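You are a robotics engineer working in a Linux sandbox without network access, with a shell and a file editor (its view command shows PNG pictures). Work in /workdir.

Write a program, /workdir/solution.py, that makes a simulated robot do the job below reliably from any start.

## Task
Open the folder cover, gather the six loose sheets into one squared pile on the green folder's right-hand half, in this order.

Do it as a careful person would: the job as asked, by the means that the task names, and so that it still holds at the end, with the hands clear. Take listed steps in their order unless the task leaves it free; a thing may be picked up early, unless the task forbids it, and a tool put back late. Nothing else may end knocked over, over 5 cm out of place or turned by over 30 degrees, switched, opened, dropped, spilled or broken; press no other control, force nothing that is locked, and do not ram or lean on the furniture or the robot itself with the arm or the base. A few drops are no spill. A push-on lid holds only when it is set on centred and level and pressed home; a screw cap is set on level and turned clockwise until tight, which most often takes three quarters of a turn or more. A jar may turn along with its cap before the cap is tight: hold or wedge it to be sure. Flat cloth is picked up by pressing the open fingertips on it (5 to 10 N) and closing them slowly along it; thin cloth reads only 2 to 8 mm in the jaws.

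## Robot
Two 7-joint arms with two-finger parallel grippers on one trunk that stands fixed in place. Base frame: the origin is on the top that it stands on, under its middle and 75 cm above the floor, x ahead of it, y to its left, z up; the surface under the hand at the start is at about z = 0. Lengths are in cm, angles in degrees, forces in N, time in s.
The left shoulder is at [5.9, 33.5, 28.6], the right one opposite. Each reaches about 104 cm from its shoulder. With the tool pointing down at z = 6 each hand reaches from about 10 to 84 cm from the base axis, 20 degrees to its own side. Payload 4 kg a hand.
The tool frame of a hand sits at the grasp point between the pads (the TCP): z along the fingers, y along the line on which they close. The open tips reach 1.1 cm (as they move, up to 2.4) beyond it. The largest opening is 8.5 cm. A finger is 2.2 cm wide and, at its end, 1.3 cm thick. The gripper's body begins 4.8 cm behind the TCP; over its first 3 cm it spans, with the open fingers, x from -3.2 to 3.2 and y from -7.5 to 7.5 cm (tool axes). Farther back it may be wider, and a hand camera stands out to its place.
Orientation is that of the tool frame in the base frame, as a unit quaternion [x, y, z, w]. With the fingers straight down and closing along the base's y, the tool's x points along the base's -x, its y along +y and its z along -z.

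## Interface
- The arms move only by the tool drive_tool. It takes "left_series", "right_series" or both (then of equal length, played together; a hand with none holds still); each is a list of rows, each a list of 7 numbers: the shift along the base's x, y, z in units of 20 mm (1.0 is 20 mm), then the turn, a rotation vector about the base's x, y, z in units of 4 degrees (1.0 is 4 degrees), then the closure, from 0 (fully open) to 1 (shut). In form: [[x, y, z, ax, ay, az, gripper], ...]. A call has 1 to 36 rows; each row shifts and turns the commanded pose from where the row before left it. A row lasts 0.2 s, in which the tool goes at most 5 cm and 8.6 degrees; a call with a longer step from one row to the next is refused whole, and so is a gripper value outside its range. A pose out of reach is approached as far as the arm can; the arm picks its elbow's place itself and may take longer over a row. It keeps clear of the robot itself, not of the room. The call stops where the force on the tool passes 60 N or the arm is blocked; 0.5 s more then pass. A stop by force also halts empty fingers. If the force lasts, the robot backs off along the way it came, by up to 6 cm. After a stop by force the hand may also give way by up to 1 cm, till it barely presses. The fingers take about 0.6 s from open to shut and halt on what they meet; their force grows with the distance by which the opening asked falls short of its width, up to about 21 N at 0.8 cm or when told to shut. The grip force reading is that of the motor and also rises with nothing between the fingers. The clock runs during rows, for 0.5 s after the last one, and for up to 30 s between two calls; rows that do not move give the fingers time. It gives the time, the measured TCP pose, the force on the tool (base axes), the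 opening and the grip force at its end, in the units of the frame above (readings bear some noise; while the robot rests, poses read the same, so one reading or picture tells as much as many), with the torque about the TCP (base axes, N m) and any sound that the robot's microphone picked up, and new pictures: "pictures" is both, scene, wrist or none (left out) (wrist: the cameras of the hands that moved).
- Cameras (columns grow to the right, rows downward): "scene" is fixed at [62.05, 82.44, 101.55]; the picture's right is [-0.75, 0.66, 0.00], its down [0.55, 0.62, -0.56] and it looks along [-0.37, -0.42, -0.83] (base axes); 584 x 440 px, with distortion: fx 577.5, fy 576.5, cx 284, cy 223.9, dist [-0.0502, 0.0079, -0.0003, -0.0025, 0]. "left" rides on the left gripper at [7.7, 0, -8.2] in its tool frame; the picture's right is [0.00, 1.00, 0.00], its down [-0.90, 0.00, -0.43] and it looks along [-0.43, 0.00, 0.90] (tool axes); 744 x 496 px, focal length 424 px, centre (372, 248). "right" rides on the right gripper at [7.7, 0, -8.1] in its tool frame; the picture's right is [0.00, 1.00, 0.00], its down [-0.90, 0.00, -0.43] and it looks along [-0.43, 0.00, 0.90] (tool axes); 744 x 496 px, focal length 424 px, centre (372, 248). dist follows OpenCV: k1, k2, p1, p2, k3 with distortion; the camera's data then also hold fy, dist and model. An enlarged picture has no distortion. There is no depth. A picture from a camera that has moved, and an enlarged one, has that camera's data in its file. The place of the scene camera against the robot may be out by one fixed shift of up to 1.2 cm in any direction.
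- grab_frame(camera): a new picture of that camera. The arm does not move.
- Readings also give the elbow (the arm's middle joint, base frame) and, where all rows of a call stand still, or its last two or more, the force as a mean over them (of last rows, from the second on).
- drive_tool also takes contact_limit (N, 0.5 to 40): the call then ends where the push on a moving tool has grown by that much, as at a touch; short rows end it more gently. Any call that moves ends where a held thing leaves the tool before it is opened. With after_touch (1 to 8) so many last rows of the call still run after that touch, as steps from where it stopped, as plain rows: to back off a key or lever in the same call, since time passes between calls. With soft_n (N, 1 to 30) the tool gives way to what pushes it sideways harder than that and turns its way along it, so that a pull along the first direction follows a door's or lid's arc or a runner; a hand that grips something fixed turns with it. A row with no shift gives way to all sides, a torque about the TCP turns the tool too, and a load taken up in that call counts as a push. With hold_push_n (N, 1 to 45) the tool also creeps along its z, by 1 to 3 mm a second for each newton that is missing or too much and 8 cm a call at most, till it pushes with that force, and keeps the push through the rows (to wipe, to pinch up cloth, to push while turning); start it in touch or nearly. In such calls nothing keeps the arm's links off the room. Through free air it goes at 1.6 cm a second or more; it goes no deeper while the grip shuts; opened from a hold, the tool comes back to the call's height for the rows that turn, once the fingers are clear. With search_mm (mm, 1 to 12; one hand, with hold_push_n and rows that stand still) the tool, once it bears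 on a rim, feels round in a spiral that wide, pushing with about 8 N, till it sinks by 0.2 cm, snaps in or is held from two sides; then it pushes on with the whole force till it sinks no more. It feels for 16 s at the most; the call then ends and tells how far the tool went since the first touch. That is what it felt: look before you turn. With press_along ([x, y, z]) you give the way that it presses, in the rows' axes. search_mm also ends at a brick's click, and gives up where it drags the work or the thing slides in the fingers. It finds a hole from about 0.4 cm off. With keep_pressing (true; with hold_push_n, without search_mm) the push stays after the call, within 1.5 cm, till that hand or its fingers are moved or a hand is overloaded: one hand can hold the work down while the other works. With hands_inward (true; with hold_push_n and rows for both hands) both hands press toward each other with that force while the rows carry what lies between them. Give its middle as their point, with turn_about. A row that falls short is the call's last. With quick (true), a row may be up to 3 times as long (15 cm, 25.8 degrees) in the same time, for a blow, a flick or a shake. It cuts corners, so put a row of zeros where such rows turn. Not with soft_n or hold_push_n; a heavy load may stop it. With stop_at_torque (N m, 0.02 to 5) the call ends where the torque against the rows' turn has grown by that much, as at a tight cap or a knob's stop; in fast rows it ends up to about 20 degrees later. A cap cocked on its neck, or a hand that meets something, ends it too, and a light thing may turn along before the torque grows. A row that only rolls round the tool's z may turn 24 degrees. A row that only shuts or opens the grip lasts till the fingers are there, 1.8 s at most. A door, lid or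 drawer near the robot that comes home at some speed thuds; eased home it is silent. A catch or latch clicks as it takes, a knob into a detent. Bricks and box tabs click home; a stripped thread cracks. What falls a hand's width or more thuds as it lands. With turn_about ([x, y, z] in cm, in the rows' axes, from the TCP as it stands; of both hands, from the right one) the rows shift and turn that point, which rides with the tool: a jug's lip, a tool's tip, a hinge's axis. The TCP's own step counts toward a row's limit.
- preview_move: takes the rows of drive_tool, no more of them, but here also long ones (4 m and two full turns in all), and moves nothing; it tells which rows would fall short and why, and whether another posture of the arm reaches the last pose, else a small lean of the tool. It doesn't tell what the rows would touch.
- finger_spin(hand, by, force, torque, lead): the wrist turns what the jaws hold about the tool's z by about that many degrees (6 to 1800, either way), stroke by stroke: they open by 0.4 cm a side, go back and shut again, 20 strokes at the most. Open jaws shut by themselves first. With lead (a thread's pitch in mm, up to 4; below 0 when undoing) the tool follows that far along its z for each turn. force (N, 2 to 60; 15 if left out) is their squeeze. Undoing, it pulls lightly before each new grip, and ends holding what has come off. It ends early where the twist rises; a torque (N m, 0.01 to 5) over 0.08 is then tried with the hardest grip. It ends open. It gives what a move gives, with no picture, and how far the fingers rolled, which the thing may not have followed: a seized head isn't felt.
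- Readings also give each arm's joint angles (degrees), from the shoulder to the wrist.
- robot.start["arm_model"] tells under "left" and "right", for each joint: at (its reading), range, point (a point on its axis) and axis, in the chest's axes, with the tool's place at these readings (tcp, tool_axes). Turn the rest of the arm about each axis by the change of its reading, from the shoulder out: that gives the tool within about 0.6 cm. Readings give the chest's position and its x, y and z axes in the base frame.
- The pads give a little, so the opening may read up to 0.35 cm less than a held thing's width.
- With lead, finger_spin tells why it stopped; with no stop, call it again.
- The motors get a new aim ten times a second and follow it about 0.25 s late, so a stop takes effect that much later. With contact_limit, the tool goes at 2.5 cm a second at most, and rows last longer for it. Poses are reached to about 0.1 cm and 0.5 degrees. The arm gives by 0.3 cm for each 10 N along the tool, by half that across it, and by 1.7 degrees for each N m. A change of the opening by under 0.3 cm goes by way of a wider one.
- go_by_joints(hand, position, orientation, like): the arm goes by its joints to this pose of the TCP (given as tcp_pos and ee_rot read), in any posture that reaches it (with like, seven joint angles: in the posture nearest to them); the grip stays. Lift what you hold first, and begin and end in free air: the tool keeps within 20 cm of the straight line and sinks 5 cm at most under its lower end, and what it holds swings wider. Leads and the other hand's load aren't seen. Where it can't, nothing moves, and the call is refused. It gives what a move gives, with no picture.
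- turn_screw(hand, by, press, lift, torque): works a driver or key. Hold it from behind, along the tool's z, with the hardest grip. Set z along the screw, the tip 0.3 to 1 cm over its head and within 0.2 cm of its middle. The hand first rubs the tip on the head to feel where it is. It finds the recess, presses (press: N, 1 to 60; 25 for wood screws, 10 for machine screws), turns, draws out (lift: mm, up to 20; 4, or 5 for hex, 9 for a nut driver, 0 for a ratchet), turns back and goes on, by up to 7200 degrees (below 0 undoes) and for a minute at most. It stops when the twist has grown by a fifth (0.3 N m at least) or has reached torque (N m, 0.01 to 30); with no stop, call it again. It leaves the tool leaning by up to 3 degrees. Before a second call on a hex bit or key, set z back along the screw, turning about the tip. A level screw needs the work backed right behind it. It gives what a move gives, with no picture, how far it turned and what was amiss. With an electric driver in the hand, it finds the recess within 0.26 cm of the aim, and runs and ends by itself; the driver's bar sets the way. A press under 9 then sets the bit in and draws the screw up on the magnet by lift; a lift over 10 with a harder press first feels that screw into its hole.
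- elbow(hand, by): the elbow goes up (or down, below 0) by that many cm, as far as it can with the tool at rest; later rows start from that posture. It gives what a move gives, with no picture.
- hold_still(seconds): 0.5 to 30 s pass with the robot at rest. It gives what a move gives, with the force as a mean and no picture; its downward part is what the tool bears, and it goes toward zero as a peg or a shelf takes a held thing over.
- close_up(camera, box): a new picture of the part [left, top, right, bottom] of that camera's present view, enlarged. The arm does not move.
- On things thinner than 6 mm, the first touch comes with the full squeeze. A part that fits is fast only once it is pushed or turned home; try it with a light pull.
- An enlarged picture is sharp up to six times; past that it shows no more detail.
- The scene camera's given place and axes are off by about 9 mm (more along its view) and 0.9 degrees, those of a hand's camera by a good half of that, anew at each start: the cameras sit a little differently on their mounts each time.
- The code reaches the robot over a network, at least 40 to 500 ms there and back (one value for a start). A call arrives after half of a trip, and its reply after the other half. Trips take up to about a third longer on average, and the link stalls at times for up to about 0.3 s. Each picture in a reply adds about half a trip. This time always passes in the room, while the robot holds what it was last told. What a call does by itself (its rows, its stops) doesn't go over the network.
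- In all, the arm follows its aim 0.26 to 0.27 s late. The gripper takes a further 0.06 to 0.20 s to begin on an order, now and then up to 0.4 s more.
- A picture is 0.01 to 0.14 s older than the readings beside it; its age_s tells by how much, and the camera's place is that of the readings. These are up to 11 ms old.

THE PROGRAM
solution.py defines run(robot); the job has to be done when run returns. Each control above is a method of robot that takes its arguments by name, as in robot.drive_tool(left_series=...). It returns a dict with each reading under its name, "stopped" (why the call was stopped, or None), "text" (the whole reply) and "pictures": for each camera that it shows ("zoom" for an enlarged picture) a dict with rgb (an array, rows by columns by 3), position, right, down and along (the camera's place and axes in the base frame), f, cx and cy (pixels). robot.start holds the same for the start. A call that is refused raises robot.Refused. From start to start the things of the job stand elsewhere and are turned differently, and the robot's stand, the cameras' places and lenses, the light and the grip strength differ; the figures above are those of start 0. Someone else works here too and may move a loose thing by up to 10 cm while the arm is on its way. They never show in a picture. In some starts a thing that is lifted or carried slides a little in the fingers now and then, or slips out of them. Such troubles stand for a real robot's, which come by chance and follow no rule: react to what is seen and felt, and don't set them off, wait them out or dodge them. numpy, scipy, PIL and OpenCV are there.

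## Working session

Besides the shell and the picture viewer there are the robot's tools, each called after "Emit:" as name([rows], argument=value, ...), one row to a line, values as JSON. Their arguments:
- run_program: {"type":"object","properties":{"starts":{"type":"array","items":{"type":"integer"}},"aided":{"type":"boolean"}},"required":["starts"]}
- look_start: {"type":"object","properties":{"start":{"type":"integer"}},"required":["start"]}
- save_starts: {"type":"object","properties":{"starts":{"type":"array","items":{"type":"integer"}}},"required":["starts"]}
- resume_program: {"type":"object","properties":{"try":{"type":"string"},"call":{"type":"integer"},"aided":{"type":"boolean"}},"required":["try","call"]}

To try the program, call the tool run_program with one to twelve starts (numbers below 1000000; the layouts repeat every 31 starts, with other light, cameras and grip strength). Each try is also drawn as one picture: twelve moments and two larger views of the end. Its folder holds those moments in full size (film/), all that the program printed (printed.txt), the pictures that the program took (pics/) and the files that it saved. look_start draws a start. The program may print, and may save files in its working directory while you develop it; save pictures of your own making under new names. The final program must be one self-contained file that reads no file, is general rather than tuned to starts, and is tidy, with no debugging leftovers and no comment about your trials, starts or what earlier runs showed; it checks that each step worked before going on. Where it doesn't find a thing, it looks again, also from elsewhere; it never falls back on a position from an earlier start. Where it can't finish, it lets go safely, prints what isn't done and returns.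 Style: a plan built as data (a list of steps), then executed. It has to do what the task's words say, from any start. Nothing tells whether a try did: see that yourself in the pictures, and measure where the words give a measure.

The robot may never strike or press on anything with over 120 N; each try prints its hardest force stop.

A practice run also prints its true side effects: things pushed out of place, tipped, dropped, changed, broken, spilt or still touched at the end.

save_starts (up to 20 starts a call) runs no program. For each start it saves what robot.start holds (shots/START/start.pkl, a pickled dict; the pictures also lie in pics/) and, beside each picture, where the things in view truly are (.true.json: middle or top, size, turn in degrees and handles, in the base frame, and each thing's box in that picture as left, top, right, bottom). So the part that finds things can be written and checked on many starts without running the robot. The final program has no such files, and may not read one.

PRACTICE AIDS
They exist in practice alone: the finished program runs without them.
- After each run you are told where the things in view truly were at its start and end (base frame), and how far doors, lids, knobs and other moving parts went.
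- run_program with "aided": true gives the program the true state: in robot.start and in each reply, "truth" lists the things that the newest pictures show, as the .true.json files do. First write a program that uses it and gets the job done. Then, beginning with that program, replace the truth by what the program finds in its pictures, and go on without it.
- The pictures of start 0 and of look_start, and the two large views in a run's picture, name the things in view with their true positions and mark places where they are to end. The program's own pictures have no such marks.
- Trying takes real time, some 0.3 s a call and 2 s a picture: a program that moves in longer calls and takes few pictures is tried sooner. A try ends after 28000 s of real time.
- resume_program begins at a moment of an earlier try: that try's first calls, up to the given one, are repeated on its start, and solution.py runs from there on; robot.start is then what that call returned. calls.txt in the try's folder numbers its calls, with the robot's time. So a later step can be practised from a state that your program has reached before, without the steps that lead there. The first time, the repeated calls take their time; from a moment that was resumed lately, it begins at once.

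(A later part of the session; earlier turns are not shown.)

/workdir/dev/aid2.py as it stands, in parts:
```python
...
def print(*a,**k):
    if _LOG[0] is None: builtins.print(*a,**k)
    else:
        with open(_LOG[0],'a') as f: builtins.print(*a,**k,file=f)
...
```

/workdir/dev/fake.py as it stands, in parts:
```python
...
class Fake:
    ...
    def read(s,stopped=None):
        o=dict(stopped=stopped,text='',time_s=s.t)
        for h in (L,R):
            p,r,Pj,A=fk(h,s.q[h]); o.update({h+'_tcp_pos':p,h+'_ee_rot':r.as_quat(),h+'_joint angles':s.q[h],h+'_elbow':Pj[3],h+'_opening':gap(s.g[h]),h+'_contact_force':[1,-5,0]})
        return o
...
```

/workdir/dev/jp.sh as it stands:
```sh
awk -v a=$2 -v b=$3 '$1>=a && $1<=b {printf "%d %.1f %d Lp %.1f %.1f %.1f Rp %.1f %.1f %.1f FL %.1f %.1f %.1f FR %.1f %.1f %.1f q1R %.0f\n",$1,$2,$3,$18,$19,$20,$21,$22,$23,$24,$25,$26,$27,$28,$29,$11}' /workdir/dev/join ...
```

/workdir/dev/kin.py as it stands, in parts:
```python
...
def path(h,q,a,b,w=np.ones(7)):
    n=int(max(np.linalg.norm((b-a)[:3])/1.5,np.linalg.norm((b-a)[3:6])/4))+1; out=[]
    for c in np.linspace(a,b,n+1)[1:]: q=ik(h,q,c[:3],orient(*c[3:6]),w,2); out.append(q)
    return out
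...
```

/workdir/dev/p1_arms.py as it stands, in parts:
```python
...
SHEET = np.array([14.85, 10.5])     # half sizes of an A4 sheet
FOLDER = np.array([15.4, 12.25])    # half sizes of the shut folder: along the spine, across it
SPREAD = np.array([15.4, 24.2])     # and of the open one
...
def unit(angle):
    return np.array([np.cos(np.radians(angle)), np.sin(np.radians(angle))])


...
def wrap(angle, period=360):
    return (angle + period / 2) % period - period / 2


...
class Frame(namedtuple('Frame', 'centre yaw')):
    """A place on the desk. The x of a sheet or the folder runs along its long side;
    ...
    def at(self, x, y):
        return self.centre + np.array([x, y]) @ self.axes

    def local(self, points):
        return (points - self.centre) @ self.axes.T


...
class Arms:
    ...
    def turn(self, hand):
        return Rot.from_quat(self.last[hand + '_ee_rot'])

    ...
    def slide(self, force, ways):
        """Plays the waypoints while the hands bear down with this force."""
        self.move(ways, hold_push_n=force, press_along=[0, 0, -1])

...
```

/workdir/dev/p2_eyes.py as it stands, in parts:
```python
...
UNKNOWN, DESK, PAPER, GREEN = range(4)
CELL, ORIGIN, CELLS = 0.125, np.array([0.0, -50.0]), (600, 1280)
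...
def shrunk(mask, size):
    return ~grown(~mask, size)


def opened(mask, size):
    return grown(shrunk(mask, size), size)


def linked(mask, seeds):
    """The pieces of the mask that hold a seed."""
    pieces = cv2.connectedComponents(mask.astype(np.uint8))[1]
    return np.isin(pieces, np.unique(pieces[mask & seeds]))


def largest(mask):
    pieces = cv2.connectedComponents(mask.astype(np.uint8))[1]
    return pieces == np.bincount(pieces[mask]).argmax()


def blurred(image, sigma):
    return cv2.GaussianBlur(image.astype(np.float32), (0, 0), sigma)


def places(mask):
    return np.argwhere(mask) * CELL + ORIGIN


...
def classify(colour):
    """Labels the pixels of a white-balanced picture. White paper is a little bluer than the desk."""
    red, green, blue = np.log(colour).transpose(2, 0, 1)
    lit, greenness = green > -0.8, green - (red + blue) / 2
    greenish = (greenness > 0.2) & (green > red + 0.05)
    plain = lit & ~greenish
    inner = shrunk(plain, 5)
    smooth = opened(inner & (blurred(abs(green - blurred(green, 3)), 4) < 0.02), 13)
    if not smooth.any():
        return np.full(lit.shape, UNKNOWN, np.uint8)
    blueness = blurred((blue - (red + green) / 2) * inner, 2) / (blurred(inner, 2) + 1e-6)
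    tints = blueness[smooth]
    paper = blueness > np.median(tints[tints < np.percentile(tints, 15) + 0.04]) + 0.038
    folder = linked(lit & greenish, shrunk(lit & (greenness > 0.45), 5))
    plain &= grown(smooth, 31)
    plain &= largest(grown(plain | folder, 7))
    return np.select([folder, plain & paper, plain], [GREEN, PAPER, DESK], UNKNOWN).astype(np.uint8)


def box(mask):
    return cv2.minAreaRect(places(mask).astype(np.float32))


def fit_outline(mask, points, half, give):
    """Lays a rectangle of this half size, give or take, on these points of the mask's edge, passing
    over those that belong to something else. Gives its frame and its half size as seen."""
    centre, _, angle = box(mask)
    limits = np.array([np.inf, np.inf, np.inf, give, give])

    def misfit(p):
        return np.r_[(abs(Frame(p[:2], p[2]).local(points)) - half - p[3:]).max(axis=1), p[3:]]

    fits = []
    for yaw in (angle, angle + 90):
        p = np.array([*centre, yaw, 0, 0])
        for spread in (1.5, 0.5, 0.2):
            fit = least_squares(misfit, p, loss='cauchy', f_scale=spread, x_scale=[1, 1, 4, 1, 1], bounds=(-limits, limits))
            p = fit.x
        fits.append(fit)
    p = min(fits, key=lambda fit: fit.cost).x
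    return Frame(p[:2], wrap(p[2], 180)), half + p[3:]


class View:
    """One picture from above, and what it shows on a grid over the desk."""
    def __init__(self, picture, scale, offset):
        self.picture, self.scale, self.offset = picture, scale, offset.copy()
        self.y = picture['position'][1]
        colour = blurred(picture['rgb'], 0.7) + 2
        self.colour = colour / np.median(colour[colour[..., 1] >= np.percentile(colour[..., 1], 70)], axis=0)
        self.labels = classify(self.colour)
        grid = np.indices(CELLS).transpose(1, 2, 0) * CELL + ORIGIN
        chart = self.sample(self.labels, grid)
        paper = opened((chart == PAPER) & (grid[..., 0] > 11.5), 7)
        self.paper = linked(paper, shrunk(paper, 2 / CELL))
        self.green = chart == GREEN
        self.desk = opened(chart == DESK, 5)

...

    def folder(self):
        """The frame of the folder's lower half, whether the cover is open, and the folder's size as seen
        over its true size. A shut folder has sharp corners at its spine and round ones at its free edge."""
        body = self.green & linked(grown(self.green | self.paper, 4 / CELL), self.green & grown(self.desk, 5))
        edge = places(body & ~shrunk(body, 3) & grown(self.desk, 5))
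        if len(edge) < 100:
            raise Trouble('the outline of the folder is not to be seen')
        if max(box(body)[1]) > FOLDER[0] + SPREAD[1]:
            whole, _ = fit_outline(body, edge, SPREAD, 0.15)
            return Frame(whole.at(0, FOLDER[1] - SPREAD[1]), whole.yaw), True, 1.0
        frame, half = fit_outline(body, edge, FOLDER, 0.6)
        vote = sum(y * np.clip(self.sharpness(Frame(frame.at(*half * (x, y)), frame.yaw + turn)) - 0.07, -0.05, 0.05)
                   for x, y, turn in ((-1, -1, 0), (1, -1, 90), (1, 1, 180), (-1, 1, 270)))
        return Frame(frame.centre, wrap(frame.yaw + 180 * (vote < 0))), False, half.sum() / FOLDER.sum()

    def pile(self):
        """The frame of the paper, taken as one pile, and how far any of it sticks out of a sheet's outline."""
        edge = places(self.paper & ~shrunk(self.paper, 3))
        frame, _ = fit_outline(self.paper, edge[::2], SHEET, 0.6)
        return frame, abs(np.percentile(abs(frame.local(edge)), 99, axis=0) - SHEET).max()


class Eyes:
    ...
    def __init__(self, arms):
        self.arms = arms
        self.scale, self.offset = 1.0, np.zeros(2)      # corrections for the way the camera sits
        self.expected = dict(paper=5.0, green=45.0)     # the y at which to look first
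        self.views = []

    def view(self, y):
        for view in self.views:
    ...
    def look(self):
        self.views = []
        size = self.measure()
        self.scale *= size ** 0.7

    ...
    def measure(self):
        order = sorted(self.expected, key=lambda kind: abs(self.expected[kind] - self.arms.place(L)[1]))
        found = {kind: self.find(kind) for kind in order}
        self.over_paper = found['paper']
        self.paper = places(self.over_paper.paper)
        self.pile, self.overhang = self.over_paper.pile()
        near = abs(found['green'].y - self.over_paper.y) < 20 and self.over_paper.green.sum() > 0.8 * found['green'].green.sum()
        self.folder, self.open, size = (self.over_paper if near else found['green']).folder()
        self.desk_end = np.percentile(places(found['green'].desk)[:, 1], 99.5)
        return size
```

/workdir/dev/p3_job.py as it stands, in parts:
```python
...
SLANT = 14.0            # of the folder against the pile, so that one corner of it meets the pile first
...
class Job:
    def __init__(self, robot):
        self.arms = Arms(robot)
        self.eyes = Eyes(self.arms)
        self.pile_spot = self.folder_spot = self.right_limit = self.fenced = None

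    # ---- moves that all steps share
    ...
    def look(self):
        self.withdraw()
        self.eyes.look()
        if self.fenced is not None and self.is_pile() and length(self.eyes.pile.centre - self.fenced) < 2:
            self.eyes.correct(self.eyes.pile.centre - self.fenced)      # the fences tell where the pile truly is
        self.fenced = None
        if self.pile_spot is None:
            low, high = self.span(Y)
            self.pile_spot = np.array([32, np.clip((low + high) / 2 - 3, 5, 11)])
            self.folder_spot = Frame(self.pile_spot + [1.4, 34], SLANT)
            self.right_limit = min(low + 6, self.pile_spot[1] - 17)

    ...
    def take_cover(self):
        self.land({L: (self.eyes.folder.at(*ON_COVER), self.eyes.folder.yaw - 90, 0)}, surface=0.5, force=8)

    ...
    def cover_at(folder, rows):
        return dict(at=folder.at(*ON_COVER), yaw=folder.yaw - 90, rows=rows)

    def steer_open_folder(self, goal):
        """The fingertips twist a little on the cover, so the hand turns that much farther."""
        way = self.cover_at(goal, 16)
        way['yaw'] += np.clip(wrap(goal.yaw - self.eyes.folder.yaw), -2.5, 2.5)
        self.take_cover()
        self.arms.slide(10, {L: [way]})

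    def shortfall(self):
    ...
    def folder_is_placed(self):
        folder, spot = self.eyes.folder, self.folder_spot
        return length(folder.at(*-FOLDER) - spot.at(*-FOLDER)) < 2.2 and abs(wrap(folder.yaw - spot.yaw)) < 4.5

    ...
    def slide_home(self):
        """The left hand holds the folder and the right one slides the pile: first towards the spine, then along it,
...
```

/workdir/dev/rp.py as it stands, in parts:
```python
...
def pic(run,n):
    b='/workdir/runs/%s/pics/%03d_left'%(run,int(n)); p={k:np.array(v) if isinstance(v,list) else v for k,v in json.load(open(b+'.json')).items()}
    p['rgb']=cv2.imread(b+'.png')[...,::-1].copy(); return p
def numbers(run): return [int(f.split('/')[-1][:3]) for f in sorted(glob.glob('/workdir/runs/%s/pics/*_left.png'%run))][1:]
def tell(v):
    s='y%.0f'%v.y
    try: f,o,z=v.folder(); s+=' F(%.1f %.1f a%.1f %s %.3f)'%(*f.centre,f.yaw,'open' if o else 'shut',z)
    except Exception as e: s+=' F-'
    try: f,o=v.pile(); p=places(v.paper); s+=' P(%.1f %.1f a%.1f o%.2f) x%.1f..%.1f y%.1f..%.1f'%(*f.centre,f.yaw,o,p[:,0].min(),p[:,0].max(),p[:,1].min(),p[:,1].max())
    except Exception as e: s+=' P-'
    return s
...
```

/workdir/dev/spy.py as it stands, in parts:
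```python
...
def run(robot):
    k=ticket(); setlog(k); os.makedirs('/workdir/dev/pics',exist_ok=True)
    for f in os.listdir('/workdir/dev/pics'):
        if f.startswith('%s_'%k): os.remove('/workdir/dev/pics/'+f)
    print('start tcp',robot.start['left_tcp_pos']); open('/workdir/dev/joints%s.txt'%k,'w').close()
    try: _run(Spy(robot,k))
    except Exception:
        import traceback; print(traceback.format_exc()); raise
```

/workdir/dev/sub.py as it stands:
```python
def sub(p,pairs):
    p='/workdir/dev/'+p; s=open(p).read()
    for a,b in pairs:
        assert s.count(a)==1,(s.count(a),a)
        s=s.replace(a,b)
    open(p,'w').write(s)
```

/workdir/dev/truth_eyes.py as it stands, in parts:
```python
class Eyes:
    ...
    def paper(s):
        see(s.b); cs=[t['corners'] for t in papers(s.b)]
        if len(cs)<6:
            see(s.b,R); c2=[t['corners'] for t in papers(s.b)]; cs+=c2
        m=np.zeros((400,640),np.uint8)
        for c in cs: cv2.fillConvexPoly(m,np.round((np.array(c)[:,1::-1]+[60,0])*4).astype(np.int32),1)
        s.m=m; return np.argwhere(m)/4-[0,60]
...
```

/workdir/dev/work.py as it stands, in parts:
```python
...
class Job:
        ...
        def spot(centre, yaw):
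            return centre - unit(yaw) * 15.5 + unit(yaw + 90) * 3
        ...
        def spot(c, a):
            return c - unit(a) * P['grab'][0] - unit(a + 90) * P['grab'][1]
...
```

View /workdir/dev/v.png

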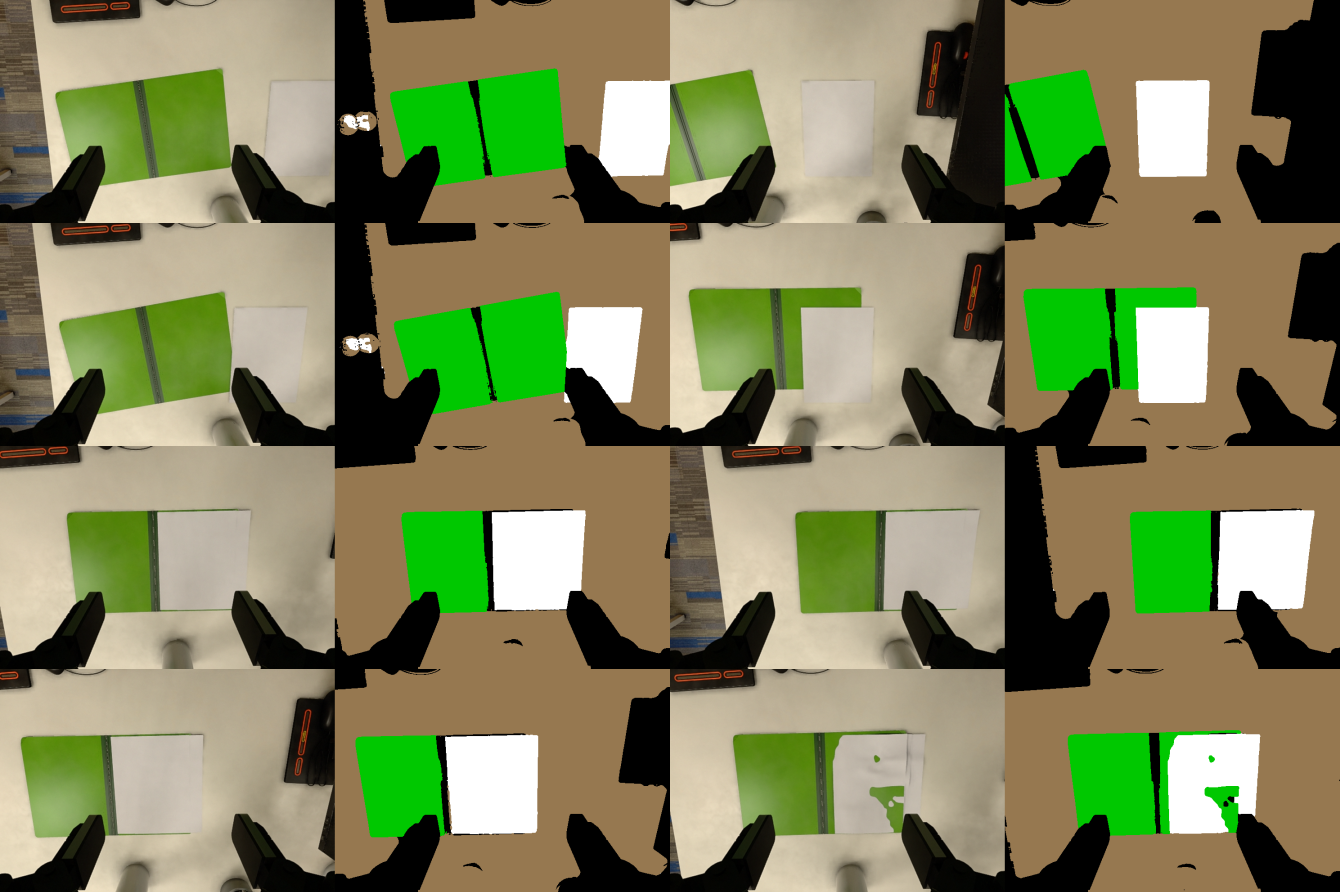

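```bash
cd /workdir && python dev/rp.py 038_start323 -q 190:330 | grep -v 'shut' | cut -c1-60; echo; python dev/rp.py 038_start319 -q 190:500 | cut -c1-110
```

```text
191 y45 F(33.7 39.9 a9.2 open 1.000) P(34.0 6.6 a8.7 o65.41)
228 y45 F(33.7 39.9 a9.1 open 1.000) P(35.9 31.4 a88.6 o36.9
238 y45 F(33.8 39.9 a9.1 open 1.000) P(36.2 31.4 a88.5 o36.9
250 y45 F(33.7 39.8 a9.2 open 1.000) P(33.0 5.5 a-1.0 o66.75
261 y45 F(33.7 39.7 a9.1 open 1.000) P(38.3 -18.8 a-81.3 o86
273 y45 F(33.7 39.7 a9.2 open 1.000) P(33.0 5.5 a-1.0 o66.97
285 y45 F(33.6 39.8 a9.3 open 1.000) P(32.9 5.6 a-1.2 o66.92
297 y45 F(33.5 39.7 a9.3 open 1.000) P(36.5 1.7 a88.7 o65.90
308 y44 F(33.6 39.6 a9.3 open 1.000) P(38.1 -18.4 a-81.2 o85
320 y44 F(33.6 39.8 a9.4 open 1.000) P(33.1 5.6 a-1.2 o67.01

224 y5 F(33.8 40.2 a-171.7 shut 1.010) P(32.5 5.6 a-0.3 o0.28) x17.5..47.5 y-5.1..16.4
226 y45 F(34.0 39.9 a8.2 open 1.000) P(28.9 1.6 a89.5 o66.32) x17.6..47.5 y-4.9..83.0
261 y5 F(33.8 40.3 a-171.5 shut 1.009) P(32.7 5.9 a-0.3 o0.25) x17.8..47.6 y-5.0..16.4
263 y45 F(33.8 40.2 a8.3 open 1.000) P(33.2 -14.3 a6.2 o86.17) x17.6..47.4 y-4.5..83.2
274 y45 F(33.7 39.8 a8.9 open 1.000) P(38.5 27.5 a-0.4 o44.85) x17.8..47.5 y-4.6..82.9
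276 y5 F(33.7 40.0 a-170.7 shut 1.009) P(32.7 5.6 a-0.6 o0.14) x17.9..47.5 y-5.1..16.2
286 y44 F(33.6 39.8 a9.1 open 1.000) P(32.7 6.1 a-0.1 o65.63) x17.8..47.5 y-4.8..82.2
288 y5 F(33.3 40.0 a-170.6 shut 1.009) P(32.5 5.6 a-0.6 o0.16) x17.5..47.4 y-5.1..16.2
298 y44 F(33.3 40.0 a9.3 open 1.000) P(32.5 6.2 a-0.4 o65.98) x17.6..47.2 y-4.6..82.8
300 y5 F(33.4 39.8 a-170.6 shut 1.009) P(32.7 5.4 a-0.7 o0.14) x17.8..47.5 y-5.2..16.0
310 y45 F(33.3 39.9 a9.1 open 1.000) P(35.6 -18.7 a-85.1 o85.69) x17.5..47.2 y-4.6..82.2
312 y5 F(33.5 40.1 a-170.6 shut 1.010) P(32.7 5.8 a-0.3 o0.21) x17.9..47.5 y-5.0..16.2
322 y44 F(33.4 39.8 a9.4 open 1.000) P(32.7 6.0 a-0.5 o66.01) x17.8..47.4 y-4.8..82.6
324 y5 F(33.4 40.0 a-170.6 shut 1.011) P(32.6 5.7 a-0.3 o0.24) x17.6..47.6 y-5.1..16.2
358 y5 F(33.6 40.1 a-170.6 shut 1.010) P(32.7 5.1 a0.0 o0.15) x17.9..47.5 y-5.5..15.8
360 y44 F(33.5 39.9 a9.2 open 1.000) P(36.1 1.6 a90.0 o66.04) x17.8..47.4 y-5.2..82.5
369 y45 F(33.1 39.8 a9.6 open 1.000) P(28.9 1.0 a89.9 o67.30) x17.5..47.2 y-5.2..83.2
371 y5 F(33.2 39.9 a-170.3 shut 1.008) P(32.6 5.1 a0.1 o0.17) x17.9..47.4 y-5.5..15.6
381 y45 F(33.3 39.6 a9.6 open 1.000) P(32.6 5.8 a1.8 o66.45) x17.8..47.4 y-5.2..83.0
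383 y5 F(33.2 39.8 a-170.2 shut 1.008) P(32.6 5.1 a-0.2 o0.10) x17.8..47.4 y-5.5..15.6
392 y45 F(33.2 39.7 a9.5 open 1.000) P(35.4 31.4 a89.9 o36.37) x17.6..47.1 y-5.1..82.8
394 y5 F(33.1 39.7 a-170.2 shut 1.008) P(32.5 5.1 a-0.3 o0.07) x17.6..47.2 y-5.5..15.6
404 y45 F(33.4 39.4 a9.6 open 1.000) P(32.6 5.9 a0.6 o65.96) x17.9..47.2 y-5.4..82.6
406 y5 F(33.1 39.8 a-170.1 shut 1.009) P(32.5 5.3 a-0.3 o0.08) x17.8..47.2 y-5.4..15.8
421 y5 F(33.1 39.7 a10.0 shut 1.009) P(30.9 15.8 a-0.1 o0.18) x16.1..45.8 y5.1..26.5
423 y16 F(33.1 39.1 a10.3 open 1.000) P(30.9 15.8 a-0.7 o0.26) x16.0..45.8 y5.1..26.6
425 y44 F(33.2 39.4 a9.7 open 1.000) P(31.0 16.0 a-0.5 o55.79) x16.0..45.8 y5.4..82.5
440 y46 F(36.0 22.1 a0.1 open 1.000) P(31.0 16.3 a-0.3 o0.15) x16.1..45.8 y5.6..26.8
443 y29 F(35.9 21.8 a0.3 open 1.000) P(30.8 15.9 a-0.2 o47.21) x16.0..45.8 y5.2..73.9
445 y16 F(36.0 21.6 a0.3 open 1.000) P(31.0 15.7 a0.1 o38.79) x16.2..46.0 y5.1..65.1
447 y60 F(35.9 22.1 a0.2 open 1.000) P(30.9 16.2 a-0.2 o0.14) x16.0..45.6 y8.4..27.0
```

```bash
cd /workdir && python dev/rp.py 038_start319 226 440 443 445 >/dev/null; cp dev/v.png dev/v1.png; python dev/rp.py 038_start323 191 228 >/dev/null; python -c "
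import cv2,numpy as np
cv2.imwrite('/workdir/dev/v.png',np.vstack([cv2.imread('/workdir/dev/v1.png'),cv2.imread('/workdir/dev/v.png')]))"
```

```text
(no output)
```

View /workdir/dev/v.png

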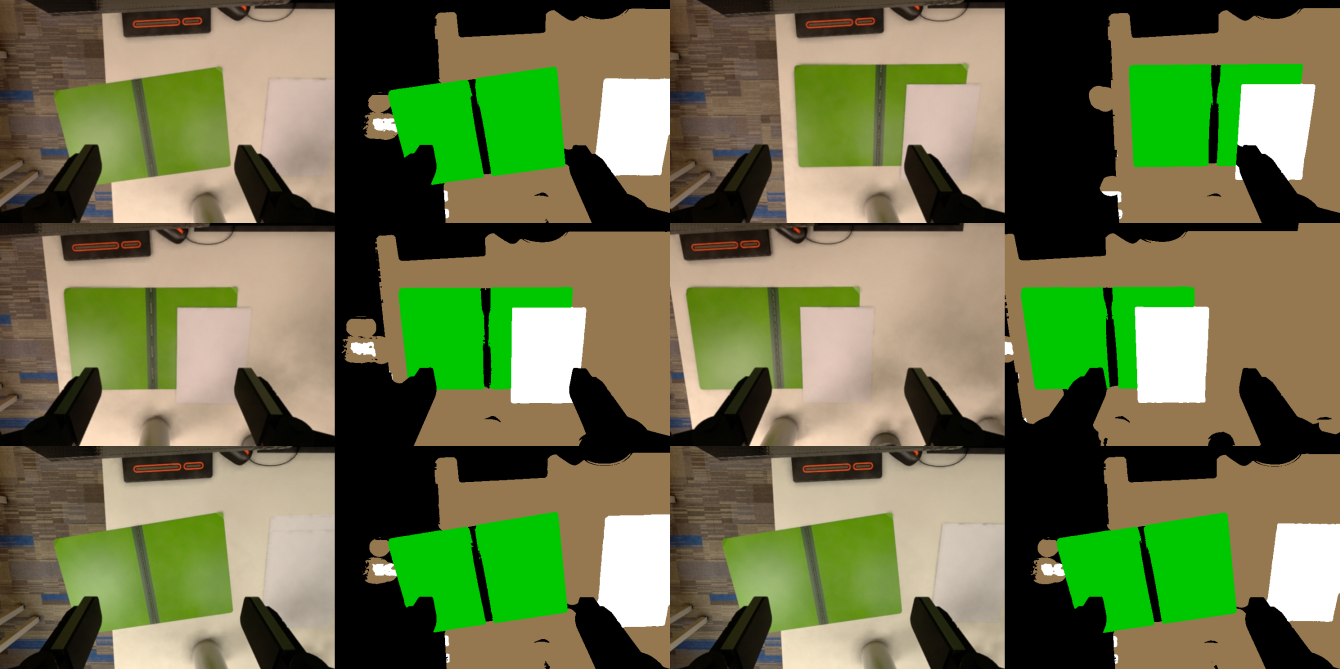

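```bash
cd /workdir && cat > /tmp/e6.py <<'EOF'
import sys; sys.path.insert(0,'/workdir/dev')
from sub import sub
sub('p2_eyes.py',[
('''def largest(mask):
    pieces = cv2.connectedComponents(mask.astype(np.uint8))[1]
    return pieces == np.bincount(pieces[mask]).argmax()
''','''def large(mask, least=np.inf):
    """The pieces of the mask that have at least this area; with none given, its largest piece."""
    pieces = cv2.connectedComponents(mask.astype(np.uint8))[1]
    areas = np.bincount(pieces.ravel(), mask.ravel())
    return mask & (areas >= (least if least < np.inf else areas.max()))[pieces]
'''),
('''    smooth = opened(inner & (blurred(abs(green - blurred(green, 3)), 4) < 0.02), 13)
''','''    smooth = large(opened(inner & (blurred(abs(green - blurred(green, 3)), 4) < 0.02), 13), 1500)
'''),
('plain &= largest(grown','plain &= large(grown'),
('''        paper = opened((chart == PAPER) & (grid[..., 0] > 11.5), 7)
        self.paper = linked(paper, shrunk(paper, 2 / CELL))
''','''        self.paper = large(opened((chart == PAPER) & (grid[..., 0] > 11.5), 7), 80 / CELL ** 2)
'''),
])
EOF
python /tmp/e6.py; cat > dev/ev6.py <<'EOF'
# all pictures of unaided runs: desk end, paper range
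import sys,os
exec(open('/workdir/dev/rp.py').read().split("if __name__")[0])
from multiprocessing import Pool
def one(run):
    de=[];pm=[];bad=[]
    for n in numbers(run):
        v=View(pic(run,n),1,np.zeros(2)); p=places(v.paper)
        if v.y>30: de.append(np.percentile(places(v.desk)[:,1],99.5))
        if len(p): pm.append(p[:,1].max())
        if len(p) and (p[:,1].max()>56 or p[:,0].max()>70 or p[:,1].min()<-38): bad.append(n)
        if cv2.connectedComponents(v.paper.astype(np.uint8))[0]>2 and abs(v.y-p[:,1].mean())<12: bad.append(-n)
    return '%s desk end %.1f..%.1f paper max %.1f odd %s'%(run,min(de),max(de),max(pm),bad)
if __name__=='__main__':
    with Pool(2) as P: print('\n'.join(P.map(one,[os.path.basename(r) for a in sys.argv[1:] for r in sorted(glob.glob('/workdir/runs/%s*'%a))])))
EOF
time python dev/ev6.py 038; awk '$2>560 && $2<690' runs/038_start313/calls.txt | tr '\n' ';'
```

```text
038_start313 desk end 86.0..88.0 paper max 77.9 odd [323, 325, 327, 329, 339, 341, 350, 360, 369]
038_start314 desk end 86.6..97.1 paper max 49.5 odd []
038_start318 desk end 86.4..87.9 paper max 51.4 odd []
038_start319 desk end 62.5..63.6 paper max 29.5 odd []
038_start323 desk end 62.8..80.1 paper max 24.0 odd []
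038_start329 desk end 63.1..63.8 paper max 33.9 odd []
038_start330 desk end 87.4..88.2 paper max 55.4 odd []
038_start331 desk end 86.4..88.8 paper max 52.9 odd []
038_start336 desk end 62.1..64.1 paper max 33.8 odd []
038_start340 desk end 86.5..88.1 paper max 51.5 odd []
202 560.4 s drive_tool;203 563.0 s drive_tool;204 564.1 s drive_tool;205 566.7 s go_by_joints;206 570.4 s go_by_joints;207 571.8 s drive_tool;208 572.0 s grab_frame;209 573.6 s drive_tool;210 573.8 s grab_frame;211 576.9 s drive_tool;212 577.1 s grab_frame;213 581.4 s drive_tool;214 582.4 s drive_tool;215 584.7 s drive_tool;216 586.6 s drive_tool;217 593.3 s go_by_joints;218 594.3 s drive_tool;219 596.7 s drive_tool;220 598.6 s drive_tool;221 599.8 s drive_tool;222 605.5 s drive_tool;223 606.6 s drive_tool;224 613.4 s go_by_joints;225 618.1 s go_by_joints;226 619.5 s drive_tool;227 619.7 s grab_frame;228 622.0 s drive_tool;229 622.3 s grab_frame;230 624.4 s drive_tool;231 624.6 s grab_frame;232 628.4 s drive_tool;233 629.3 s drive_tool;234 631.6 s drive_tool;235 633.5 s drive_tool;236 634.7 s drive_tool;237 641.2 s go_by_joints;238 642.2 s drive_tool;239 644.5 s drive_tool;240 646.4 s drive_tool;241 652.6 s drive_tool;242 653.7 s drive_tool;243 660.1 s go_by_joints;244 665.2 s go_by_joints;245 666.5 s drive_tool;246 666.8 s grab_frame;247 669.0 s drive_tool;248 669.2 s grab_frame;249 672.8 s drive_tool;250 673.0 s grab_frame;251 677.3 s drive_tool;252 678.3 s drive_tool;253 680.6 s drive_tool;254 682.5 s drive_tool;255 689.4 s go_by_joints;
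real	0m32.297s
user	0m53.220s
sys	0m5.310s
```

```bash
cd /workdir && cat > /tmp/t.py <<'EOF'
exec(open('/workdir/dev/rp.py').read().split("if __name__")[0])
for run in ('038_start314','038_start323'):
    for n in numbers(run):
        v=View(pic(run,n),1,np.zeros(2))
        if v.y>30:
            a=np.percentile(places(v.desk)[:,1],99.5)
            b=places(v.desk&(v.desk.sum(axis=0)*CELL>15))[:,1].max()
            print(n,'%.0f/%.0f'%(a,b),end='; ')
    print()
EOF
python /tmp/t.py
```

```text
8 88/88; 10 88/88; 32 88/88; 50 88/88; 69 88/88; 82 88/88; 84 88/88; 114 88/88; 134 97/88; 161 96/88; 199 97/88; 218 97/88; 235 96/88; 237 87/88; 255 87/87; 
8 63/64; 27 63/64; 45 63/64; 64 80/63; 66 63/64; 88 63/64; 101 64/64; 103 63/64; 116 63/63; 145 63/63; 164 63/63; 191 63/63; 228 63/63; 238 63/63; 250 63/63; 261 63/63; 273 63/63; 285 63/63; 297 63/63; 308 63/63; 320 63/63; 332 63/63; 343 63/63; 355 63/63; 366 63/63; 378 63/63; 390 63/63; 401 63/63; 413 63/63; 424 63/63; 
```

```bash
cd /workdir && cat > /tmp/e7.py <<'EOF'
import sys; sys.path.insert(0,'/workdir/dev')
from sub import sub
sub('p2_eyes.py',[
('''def box(mask):
    return cv2.minAreaRect(places(mask).astype(np.float32))


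def fit_outline(mask, points, half, give):
    """Lays a rectangle of this half size, give or take, on these points of the mask's edge, passing
    over those that belong to something else. Gives its frame and its half size as seen."""
    centre, _, angle = box(mask)
''','''def box(mask):
    """The frame and the half size of the smallest rectangle around the mask."""
    points = places(mask)
    centre, _, angle = cv2.minAreaRect(points.astype(np.float32))
    frame = Frame(np.array(centre), wrap(angle, 90))
    return frame, abs(frame.local(points)).max(axis=0)


def fit_outline(points, guess, half, give, turns=(0, 90)):
    """Lays a rectangle of this half size, give or take, on edge points, passing over those that
    belong to something else. Gives its frame and its half size as seen."""
'''),
('''    for yaw in (angle, angle + 90):
        p = np.array([*centre, yaw, 0, 0])
''','''    for turn in turns:
        p = np.array([*guess.centre, guess.yaw + turn, 0, 0])
'''),
('''    def folder(self):''','''    def folder(self, was_open=False):'''),
('''        if max(box(body)[1]) > FOLDER[0] + SPREAD[1]:
            whole, _ = fit_outline(body, edge, SPREAD, 0.15)
''','''        frame, half = box(body)
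        if was_open or half[1] > (FOLDER[0] + SPREAD[1]) / 2:       # sheets may hide all but the cover, on the left
            whole, _ = fit_outline(edge, Frame(frame.at(0, half[1] - SPREAD[1]), frame.yaw), SPREAD, 0.15, turns=[0])
'''),
('fit_outline(body, edge, FOLDER, 0.6)','fit_outline(edge, frame, FOLDER, 0.6)'),
('fit_outline(self.paper, edge[::2], SHEET, 0.6)','fit_outline(edge[::2], box(self.paper)[0], SHEET, 0.6)'),
('''        self.views = []

    def view''','''        self.views, self.open = [], False

    def view'''),
('''found['green']).folder()
        self.desk_end = np.percentile(places(found['green'].desk)[:, 1], 99.5)
''','''found['green']).folder(self.open)
        desk = found['green'].desk
        self.desk_end = places(desk & (desk.sum(axis=0) * CELL > 15))[:, 1].max(initial=0)
'''),
])
sub('p3_job.py',[
('''        self.pile_spot = self.folder_spot = self.right_limit = self.fenced = None
''','''        self.pile_spot = self.right_limit = self.fenced = None

    @property
    def folder_spot(self):
        """Opening the cover takes a little off the folder's slant."""
        return Frame(self.pile_spot + [1.4, 34], SLANT + 2.5 * (not self.eyes.open))
'''),
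('''            self.folder_spot = Frame(self.pile_spot + [1.4, 34], SLANT)
''',''),
('''        """The fingertips twist a little on the cover, so the hand turns that much farther."""
        way = self.cover_at(goal, 16)
        way['yaw'] += np.clip(wrap(goal.yaw - self.eyes.folder.yaw), -2.5, 2.5)
        self.take_cover()
        self.arms.slide(10, {L: [way]})
''','''        """Slides the open folder to the goal, and stirs it there till it has followed the hand's turn."""
        goal = Frame(goal.centre, goal.yaw + np.clip(wrap(goal.yaw - self.eyes.folder.yaw), -1, 1))
        stir = [self.cover_at(Frame(goal.centre + [2, 1] * unit(45 * i), goal.yaw), 2) for i in range(13)]
        self.take_cover()
        self.arms.slide(10, {L: [self.cover_at(goal, 16), *stir, self.cover_at(goal, 4), {}]})
'''),
("abs(wrap(folder.yaw - spot.yaw)) < 4.5","abs(wrap(folder.yaw - spot.yaw)) < 5"),
])
EOF
python /tmp/e7.py; python - <<'EOF'
exec(open('/workdir/dev/rp.py').read().split("if __name__")[0])
for n in (288,290,292,312,323,325): v=View(pic('038_start313',n),1,np.zeros(2)); print(n,v.folder(True))
for n in (226,440,443,445): v=View(pic('038_start319',n),1,np.zeros(2)); print(n,tell(v))
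EOF
rm -f dev/counter; cat > solution.py <<'EOF'
for _f in ('p1_arms','p2_eyes','p3_job','aid2','spy'): exec(compile(open('/workdir/dev/%s.py'%_f).read(),_f,'exec'))
def sheets(r):
    a=np.array(r.sheets); print('     ',' '.join('(%.1f %.1f %.1f)'%tuple(s[:3]) for s in a))
def _run(robot):
    j=Job(robot); j.eyes.expected=dict(paper=22,green=35); j.eyes.open=True
    j.pile_spot=np.array([32,11.]); j.look(); sheets(robot)
    j.slide_home(); j.look(); sheets(robot)
EOF
```

```text
288 (Frame(centre=array([36.21, 27.35]), yaw=np.float64(1.148651034263949)), True, 1.0)
290 (Frame(centre=array([36.35, 27.63]), yaw=np.float64(0.9037234506987346)), True, 1.0)
292 (Frame(centre=array([35.92, 27.48]), yaw=np.float64(0.6788269475715083)), True, 1.0)
312 (Frame(centre=array([36.66, 29.76]), yaw=np.float64(1.1533724642301877)), True, 1.0)
323 (Frame(centre=array([36.48, 57.21]), yaw=np.float64(0.6888221450239627)), True, 1.0)
325 (Frame(centre=array([36.57, 57.2 ]), yaw=np.float64(0.9139237403150986)), True, 1.0)
226 y45 F(34.0 39.9 a8.2 open 1.000) P(32.6 6.0 a-0.5 o0.22) x17.6..47.5 y-4.9..16.6
440 y46 F(36.0 22.1 a0.1 open 1.000) P(31.0 16.3 a-0.3 o0.14) x16.1..45.8 y5.6..26.8
443 y29 F(35.9 21.8 a0.3 open 1.000) P(30.8 15.9 a-0.4 o0.08) x16.0..45.8 y5.2..26.5
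445 y16 F(36.0 21.6 a0.3 open 1.000) P(31.0 15.7 a0.0 o0.07) x16.2..46.0 y5.1..26.4
```

Emit:
resume_program(try="038_start313", call=231, aided=true)

```text
start 313: the program crashed; ended at 619 s after 0 calls; force stops 0; side effects: none; picture: runs/039_start313/film.png
truly, at the start (base frame, cm): folder cover middle [29.8, 63.0, 0.4], turned to -0.3 degrees (shut 0.0, open 180.0); sheet of paper middle [47.8, 36.5, 0.0]; sheet of paper middle [51.6, 21.7, 0.0]; sheet of paper middle [52.9, 0.3, 0.0]; sheet of paper middle [53.2, 10.4, 0.1]; sheet of paper middle [43.0, 28.5, 0.1]; sheet of paper middle [42.9, 7.8, 0.1]; green folder middle [29.3, 63.3, 0.3], turned 155.0 degrees; right monitor screen middle [47.0, -19.8, 25.2], turned to 1.6 degrees (shut 0.0, open 12.0); left monitor power key middle [67.6, 47.7, 12.5], slid to -0.0 (shut 0.0, open 0.2); left monitor brighter key middle [67.4, 50.3, 12.5], slid to -0.0 (shut 0.0, open 0.2); left monitor dimmer key middle [67.3, 52.5, 12.5], slid to -0.0 (shut 0.0, open 0.2); left monitor screen middle [68.6, 70.4, 25.3], turned to 0.0 degrees (shut 0.0, open 12.0); right monitor dimmer key middle [29.7, -16.9, 11.8], slid to -0.0 (shut 0.0, open 0.2); right monitor brighter key middle [27.5, -16.8, 11.7], slid to -0.0 (shut 0.0, open 0.2)
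truly, at the end (base frame, cm): folder cover middle [35.8, 51.2, 0.3], turned to 179.0 degrees (shut 0.0, open 180.0); sheet of paper middle [30.8, 22.4, 0.1]; sheet of paper middle [30.8, 22.4, 0.2]; sheet of paper middle [30.8, 22.4, 0.2]; sheet of paper middle [30.8, 22.4, 0.2]; sheet of paper middle [30.9, 22.5, 0.3]; sheet of paper middle [30.9, 22.5, 0.3]; green folder middle [36.0, 27.3, 0.3], turned -90.0 degrees; right monitor power key middle [24.9, -16.7, 11.6], slid to -0.0 (shut 0.0, open 0.2); right monitor brighter key middle [27.5, -16.8, 11.7], slid to -0.0 (shut 0.0, open 0.2); right monitor dimmer key middle [29.7, -16.9, 11.8], slid to -0.0 (shut 0.0, open 0.2); right mouse cord middle [42.0, -21.4, 1.3]; right monitor screen middle [47.0, -19.8, 25.2], turned to 1.6 degrees (shut 0.0, open 12.0); right monitor middle [48.2, -21.9, 17.3], turned 177.0 degrees; paper clip middle [50.3, -16.2, 1.2], turned 177.0 degrees; mouse cord plug middle [47.8, -23.9, 1.5], turned -4.0 degrees
truly, parts that move: folder cover turns from 0 (shut) to 180 (open) degrees: -0.3 at the start, -0.3 to -0.3 on the way, -0.3 at the end; right monitor screen turns from 0 (shut) to 12 (open) degrees: 1.6 at the start, 1.6 to 1.6 on the way, 1.6 at the end; left monitor power key slides from 0 (shut) to 2 (open) mm: -0 at the start, -0 to -0 on the way, -0 at the end; left monitor brighter key slides from 0 (shut) to 2 (open) mm: -0 at the start, -0 to -0 on the way, -0 at the end; left monitor dimmer key slides from 0 (shut) to 2 (open) mm: -0 at the start, -0 to -0 on the way, -0 at the end; left monitor screen turns from 0 (shut) to 12 (open) degrees: 0 at the start, 0 to 0 on the way, 0 at the end; right monitor dimmer key slides from 0 (shut) to 2 (open) mm: -0 at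 the start, -0 to -0 on the way, -0 at the end; right monitor brighter key slides from 0 (shut) to 2 (open) mm: -0 at the start, -0 to -0 on the way, -0 at the end
log 0
Traceback (most recent call last):
  File "spy", line 51, in run
KeyError: 'left_tcp_pos'
```

```bash
cd /workdir; cat dev/log0.txt; sh dev/jp.sh 0 1 40
```

```text
1 1.1 0 Lp 33.0 49.8 38.8 Rp 37.5 3.1 40.2 FL -0.7 -0.7 -0.3 FR 0.2 0.0 -0.5 q1R 49
2 8.4 0 Lp 33.0 49.8 38.8 Rp 33.9 -0.1 38.0 FL 0.5 0.1 -0.5 FR 0.1 -0.5 0.4 q1R -97
3 13.2 0 Lp 33.0 49.8 38.8 Rp 14.0 -0.1 17.9 FL -0.2 0.2 0.7 FR 0.3 0.2 -0.9 q1R -89
4 22.6 0 Lp 42.7 45.0 45.0 Rp 14.0 -0.1 17.9 FL 0.0 0.5 0.2 FR -0.1 0.4 0.5 q1R -89
5 23.8 1 Lp 42.4 45.0 45.0 Rp 14.0 -0.1 17.9 FL 0.3 0.6 -0.2 FR 0.3 0.2 -0.1 q1R -89
7 26.8 1 Lp 42.7 65.2 44.9 Rp 14.0 -0.1 17.9 FL -0.3 -0.2 0.1 FR 0.0 -0.1 0.7 q1R -89
9 32.1 1 Lp 43.0 5.3 45.2 Rp 14.0 -0.1 17.9 FL -0.1 0.4 0.1 FR -0.3 -0.5 1.0 q1R -89
11 35.0 1 Lp 42.8 18.8 45.1 Rp 14.0 -0.1 17.9 FL -0.5 0.0 0.3 FR 0.7 -0.1 -0.1 q1R -89
13 39.6 1 Lp 46.9 -5.3 9.2 Rp 14.0 -0.1 17.9 FL -0.2 -0.1 -0.3 FR -0.7 0.3 0.8 q1R -89
14 40.4 1 Lp 47.1 -5.4 6.2 Rp 14.0 -0.1 17.9 FL 0.0 -0.2 -0.3 FR -0.1 -0.9 -0.9 q1R -89
15 42.7 1 Lp 47.0 -5.4 1.9 Rp 14.0 -0.1 17.9 FL 0.1 0.6 -0.5 FR 0.0 1.0 -0.4 q1R -89
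16 44.5 1 Lp 47.0 -5.4 1.1 Rp 14.0 -0.1 17.9 FL 0.0 0.0 2.9 FR -0.4 0.2 -0.3 q1R -89
17 47.5 1 Lp 37.8 5.7 1.0 Rp 14.0 -0.1 17.9 FL 0.6 -0.4 3.1 FR -0.7 0.2 0.0 q1R -89
18 49.3 1 Lp 38.1 5.5 9.1 Rp 14.0 -0.1 17.9 FL -0.2 -1.0 0.3 FR -0.2 -0.5 -0.6 q1R -89
19 55.4 0 Lp 42.6 18.8 45.2 Rp 14.0 -0.1 17.9 FL 0.0 -0.2 0.1 FR 0.2 1.0 -0.4 q1R -89
20 56.6 1 Lp 42.8 18.8 44.7 Rp 14.0 -0.1 17.9 FL -0.2 0.1 -0.1 FR 0.5 0.1 -0.3 q1R -89
22 60.7 1 Lp 42.7 64.9 45.0 Rp 14.0 -0.1 17.9 FL 0.7 0.3 -0.1 FR -0.2 -0.2 -0.5 q1R -88
24 64.5 1 Lp 40.5 45.3 8.8 Rp 14.0 -0.1 17.9 FL 0.4 -0.7 0.0 FR -0.2 -0.5 0.1 q1R -88
25 72.7 0 Lp 40.5 45.4 8.9 Rp 38.9 5.2 8.9 FL 0.5 0.1 -0.7 FR -0.8 0.6 -0.4 q1R -99
26 74.2 1 Lp 40.4 45.5 5.9 Rp 39.0 5.2 6.0 FL -0.1 0.7 -0.6 FR 0.7 -0.6 0.0 q1R -100
27 76.5 1 Lp 40.3 45.6 1.6 Rp 39.1 5.2 1.9 FL -1.0 -0.1 1.0 FR 0.3 0.6 -0.2 q1R -101
28 78.3 1 Lp 40.4 45.5 1.1 Rp 39.0 5.3 1.2 FL -1.1 -0.4 5.5 FR -1.3 -0.4 4.9 q1R -101
29 83.4 1 Lp 40.2 32.4 1.2 Rp 39.0 5.3 1.2 FL 0.5 1.5 3.1 FR -0.1 0.3 3.0 q1R -101
30 84.4 1 Lp 40.2 32.2 9.1 Rp 39.0 5.3 8.7 FL -0.2 -0.5 -0.3 FR -0.4 -0.3 -0.2 q1R -99
31 92.6 0 Lp 40.2 32.2 9.1 Rp 14.0 0.1 18.0 FL -0.6 -0.3 -0.1 FR 0.7 0.5 0.6 q1R -88
32 95.8 0 Lp 42.7 25.0 45.1 Rp 14.0 0.1 17.9 FL 0.7 0.4 -0.1 FR -0.4 -0.4 0.2 q1R -88
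33 97.0 1 Lp 42.6 24.8 44.8 Rp 14.0 0.1 17.9 FL 0.5 0.3 0.7 FR 0.4 0.6 0.4 q1R -88
35 101.1 1 Lp 42.7 65.0 45.0 Rp 14.0 0.1 17.9 FL -0.1 -0.5 0.1 FR 0.0 0.4 -0.2 q1R -88
37 105.8 1 Lp 40.0 39.3 9.1 Rp 14.0 0.1 17.9 FL 0.3 0.1 -0.1 FR -0.4 0.2 1.2 q1R -88
38 114.7 0 Lp 40.0 39.3 9.1 Rp 40.0 -2.4 8.9 FL -0.3 0.6 -0.6 FR 0.5 0.2 -0.1 q1R -99
39 115.5 1 Lp 40.0 39.2 6.2 Rp 39.9 -2.4 6.1 FL -0.4 0.4 0.0 FR -0.2 0.4 -0.5 q1R -100
40 117.9 1 Lp 39.7 39.5 1.6 Rp 40.1 -2.3 1.8 FL 0.3 0.6 0.1 FR 0.5 0.3 -1.1 q1R -101
```

```bash
cd /workdir && sed -i "s/robot.start\['left_tcp_pos'\]/robot.start.get('left_tcp_pos')/" dev/spy.py && rm -f dev/counter
```

```text
(no output)
```

Emit:
resume_program(try="038_start313", call=231, aided=true)

```text
start 313: the program ran to its end; ended at 670 s after 23 calls; force stops 0; side effects: none; picture: runs/040_start313/film.png
truly, at the start (base frame, cm): folder cover middle [29.8, 63.0, 0.4], turned to -0.3 degrees (shut 0.0, open 180.0); sheet of paper middle [47.8, 36.5, 0.0]; sheet of paper middle [51.6, 21.7, 0.0]; sheet of paper middle [52.9, 0.3, 0.0]; sheet of paper middle [53.2, 10.4, 0.1]; sheet of paper middle [43.0, 28.5, 0.1]; sheet of paper middle [42.9, 7.8, 0.1]; green folder middle [29.3, 63.3, 0.3], turned 155.0 degrees; right monitor screen middle [47.0, -19.8, 25.2], turned to 1.6 degrees (shut 0.0, open 12.0); left monitor power key middle [67.6, 47.7, 12.5], slid to -0.0 (shut 0.0, open 0.2); left monitor brighter key middle [67.4, 50.3, 12.5], slid to -0.0 (shut 0.0, open 0.2); left monitor dimmer key middle [67.3, 52.5, 12.5], slid to -0.0 (shut 0.0, open 0.2); left monitor screen middle [68.6, 70.4, 25.3], turned to 0.0 degrees (shut 0.0, open 12.0); right monitor dimmer key middle [29.7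, -16.9, 11.8], slid to -0.0 (shut 0.0, open 0.2); right monitor brighter key middle [27.5, -16.8, 11.7], slid to -0.0 (shut 0.0, open 0.2)
truly, at the end (base frame, cm): folder cover middle [35.8, 51.2, 0.3], turned to 179.0 degrees (shut 0.0, open 180.0); sheet of paper middle [35.8, 27.3, 0.1]; sheet of paper middle [35.8, 27.2, 0.2]; sheet of paper middle [35.9, 27.2, 0.2]; sheet of paper middle [35.9, 27.2, 0.2]; sheet of paper middle [35.9, 27.3, 0.3]; sheet of paper middle [35.9, 27.3, 0.3]; green folder middle [36.0, 27.3, 0.3], turned -90.0 degrees; right monitor power key middle [24.9, -16.7, 11.6], slid to -0.0 (shut 0.0, open 0.2); right monitor brighter key middle [27.5, -16.8, 11.7], slid to -0.0 (shut 0.0, open 0.2); right monitor dimmer key middle [29.7, -16.9, 11.8], slid to -0.0 (shut 0.0, open 0.2); right mouse cord middle [42.0, -21.4, 1.3]; right monitor screen middle [47.0, -19.8, 25.2], turned to 1.6 degrees (shut 0.0, open 12.0); right monitor middle [48.2, -21.9, 17.3], turned 177.0 degrees; paper clip middle [50.3, -16.2, 1.2], turned 177.0 degrees; mouse cord plug middle [47.8, -23.9, 1.5], turned -4.0 degrees
truly, parts that move: folder cover turns from 0 (shut) to 180 (open) degrees: -0.3 at the start, -0.3 to -0.3 on the way, -0.3 at the end; right monitor screen turns from 0 (shut) to 12 (open) degrees: 1.6 at the start, 1.6 to 1.6 on the way, 1.6 at the end; left monitor power key slides from 0 (shut) to 2 (open) mm: -0 at the start, -0 to -0 on the way, -0 at the end; left monitor brighter key slides from 0 (shut) to 2 (open) mm: -0 at the start, -0 to -0 on the way, -0 at the end; left monitor dimmer key slides from 0 (shut) to 2 (open) mm: -0 at the start, -0 to -0 on the way, -0 at the end; left monitor screen turns from 0 (shut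) to 12 (open) degrees: 0 at the start, 0 to 0 on the way, 0 at the end; right monitor dimmer key slides from 0 (shut) to 2 (open) mm: -0 at the start, -0 to -0 on the way, -0 at the end; right monitor brighter key slides from 0 (shut) to 2 (open) mm: -0 at the start, -0 to -0 on the way, -0 at the end
log 0
```

```bash
cd /workdir; cat dev/log0.txt; sh dev/jp.sh 0 7 18
```

```text
start tcp None
  look 0 call 6 t626 F(36.0 27.4 a0.7 open) P(31.0 22.4 a0.9 o0.12) x16.2..46.0 y11.6..33.1 ov17.7 rel(-5.02 -4.57 a0.3)
      true F(36.0 27.3 a0.0 c179.0) P(30.8 22.4 a0.8) spread(0.10 0.10 a1.1) z0.4 n6 rel(-5.18 -4.87 a0.8) MON ([47.0, -19.8, 25.2], 1.6) None
      (30.7 22.4 1.4) (30.8 22.4 0.8) (30.8 22.4 0.8) (30.9 22.4 0.8) (30.9 22.5 0.5) (30.9 22.5 0.4)
  look 1 call 23 t670 F(36.0 27.5 a0.8 open) P(36.1 27.3 a1.4 o0.06) x21.0..50.9 y16.5..38.0 ov0.0 rel(0.07 0.21 a0.6)
      true F(36.0 27.3 a0.0 c179.0) P(35.9 27.2 a0.8) spread(0.10 0.10 a1.1) z0.4 n6 rel(-0.13 -0.05 a0.8)
      (35.8 27.3 1.4) (35.8 27.2 0.8) (35.9 27.2 0.8) (35.9 27.2 0.8) (35.9 27.3 0.4) (35.9 27.3 0.4)
7 629.8 1 Lp 38.8 42.9 8.8 Rp 14.1 0.1 18.0 FL 0.4 -0.4 1.1 FR 0.2 -0.5 0.1 q1R -89
8 630.8 1 Lp 38.9 42.9 5.9 Rp 14.1 0.1 18.0 FL 0.7 0.2 0.4 FR 0.1 -0.1 1.7 q1R -89
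9 633.2 1 Lp 38.8 43.0 1.9 Rp 14.1 0.1 18.0 FL -0.3 -0.2 -0.1 FR 0.2 -0.5 0.2 q1R -89
10 635.2 1 Lp 38.8 43.0 1.2 Rp 14.1 0.1 18.0 FL -1.2 -0.4 8.3 FR -0.8 0.7 0.4 q1R -89
11 636.3 1 Lp 38.8 43.0 1.2 Rp 14.1 0.1 18.0 FL -2.0 -1.0 13.0 FR -0.3 0.6 0.2 q1R -89
12 642.8 0 Lp 38.8 43.0 1.2 Rp 29.0 19.9 9.1 FL -3.1 -0.8 12.5 FR 0.5 -0.3 -0.3 q1R -98
13 643.8 1 Lp 38.8 43.0 1.2 Rp 29.2 19.9 6.1 FL -1.3 0.0 13.2 FR 0.5 0.0 0.2 q1R -99
14 646.1 1 Lp 38.8 43.0 1.2 Rp 29.3 20.0 2.0 FL -1.7 -0.6 12.8 FR 0.1 0.3 1.0 q1R -99
15 648.0 1 Lp 38.8 43.0 1.2 Rp 29.1 19.8 1.3 FL -0.5 -1.1 13.3 FR -0.7 -0.7 4.4 q1R -99
16 653.7 1 Lp 38.8 43.0 1.2 Rp 34.1 24.6 1.4 FL -1.6 -0.3 12.6 FR -0.8 -0.1 4.8 q1R -104
17 654.9 1 Lp 38.6 42.9 8.6 Rp 34.4 24.6 8.8 FL -0.5 -0.2 1.8 FR 0.0 -0.3 -0.7 q1R -104
18 661.4 0 Lp 38.7 43.0 8.6 Rp 14.1 -0.0 18.0 FL 0.0 0.4 0.4 FR -0.3 -0.3 0.2 q1R -88
```

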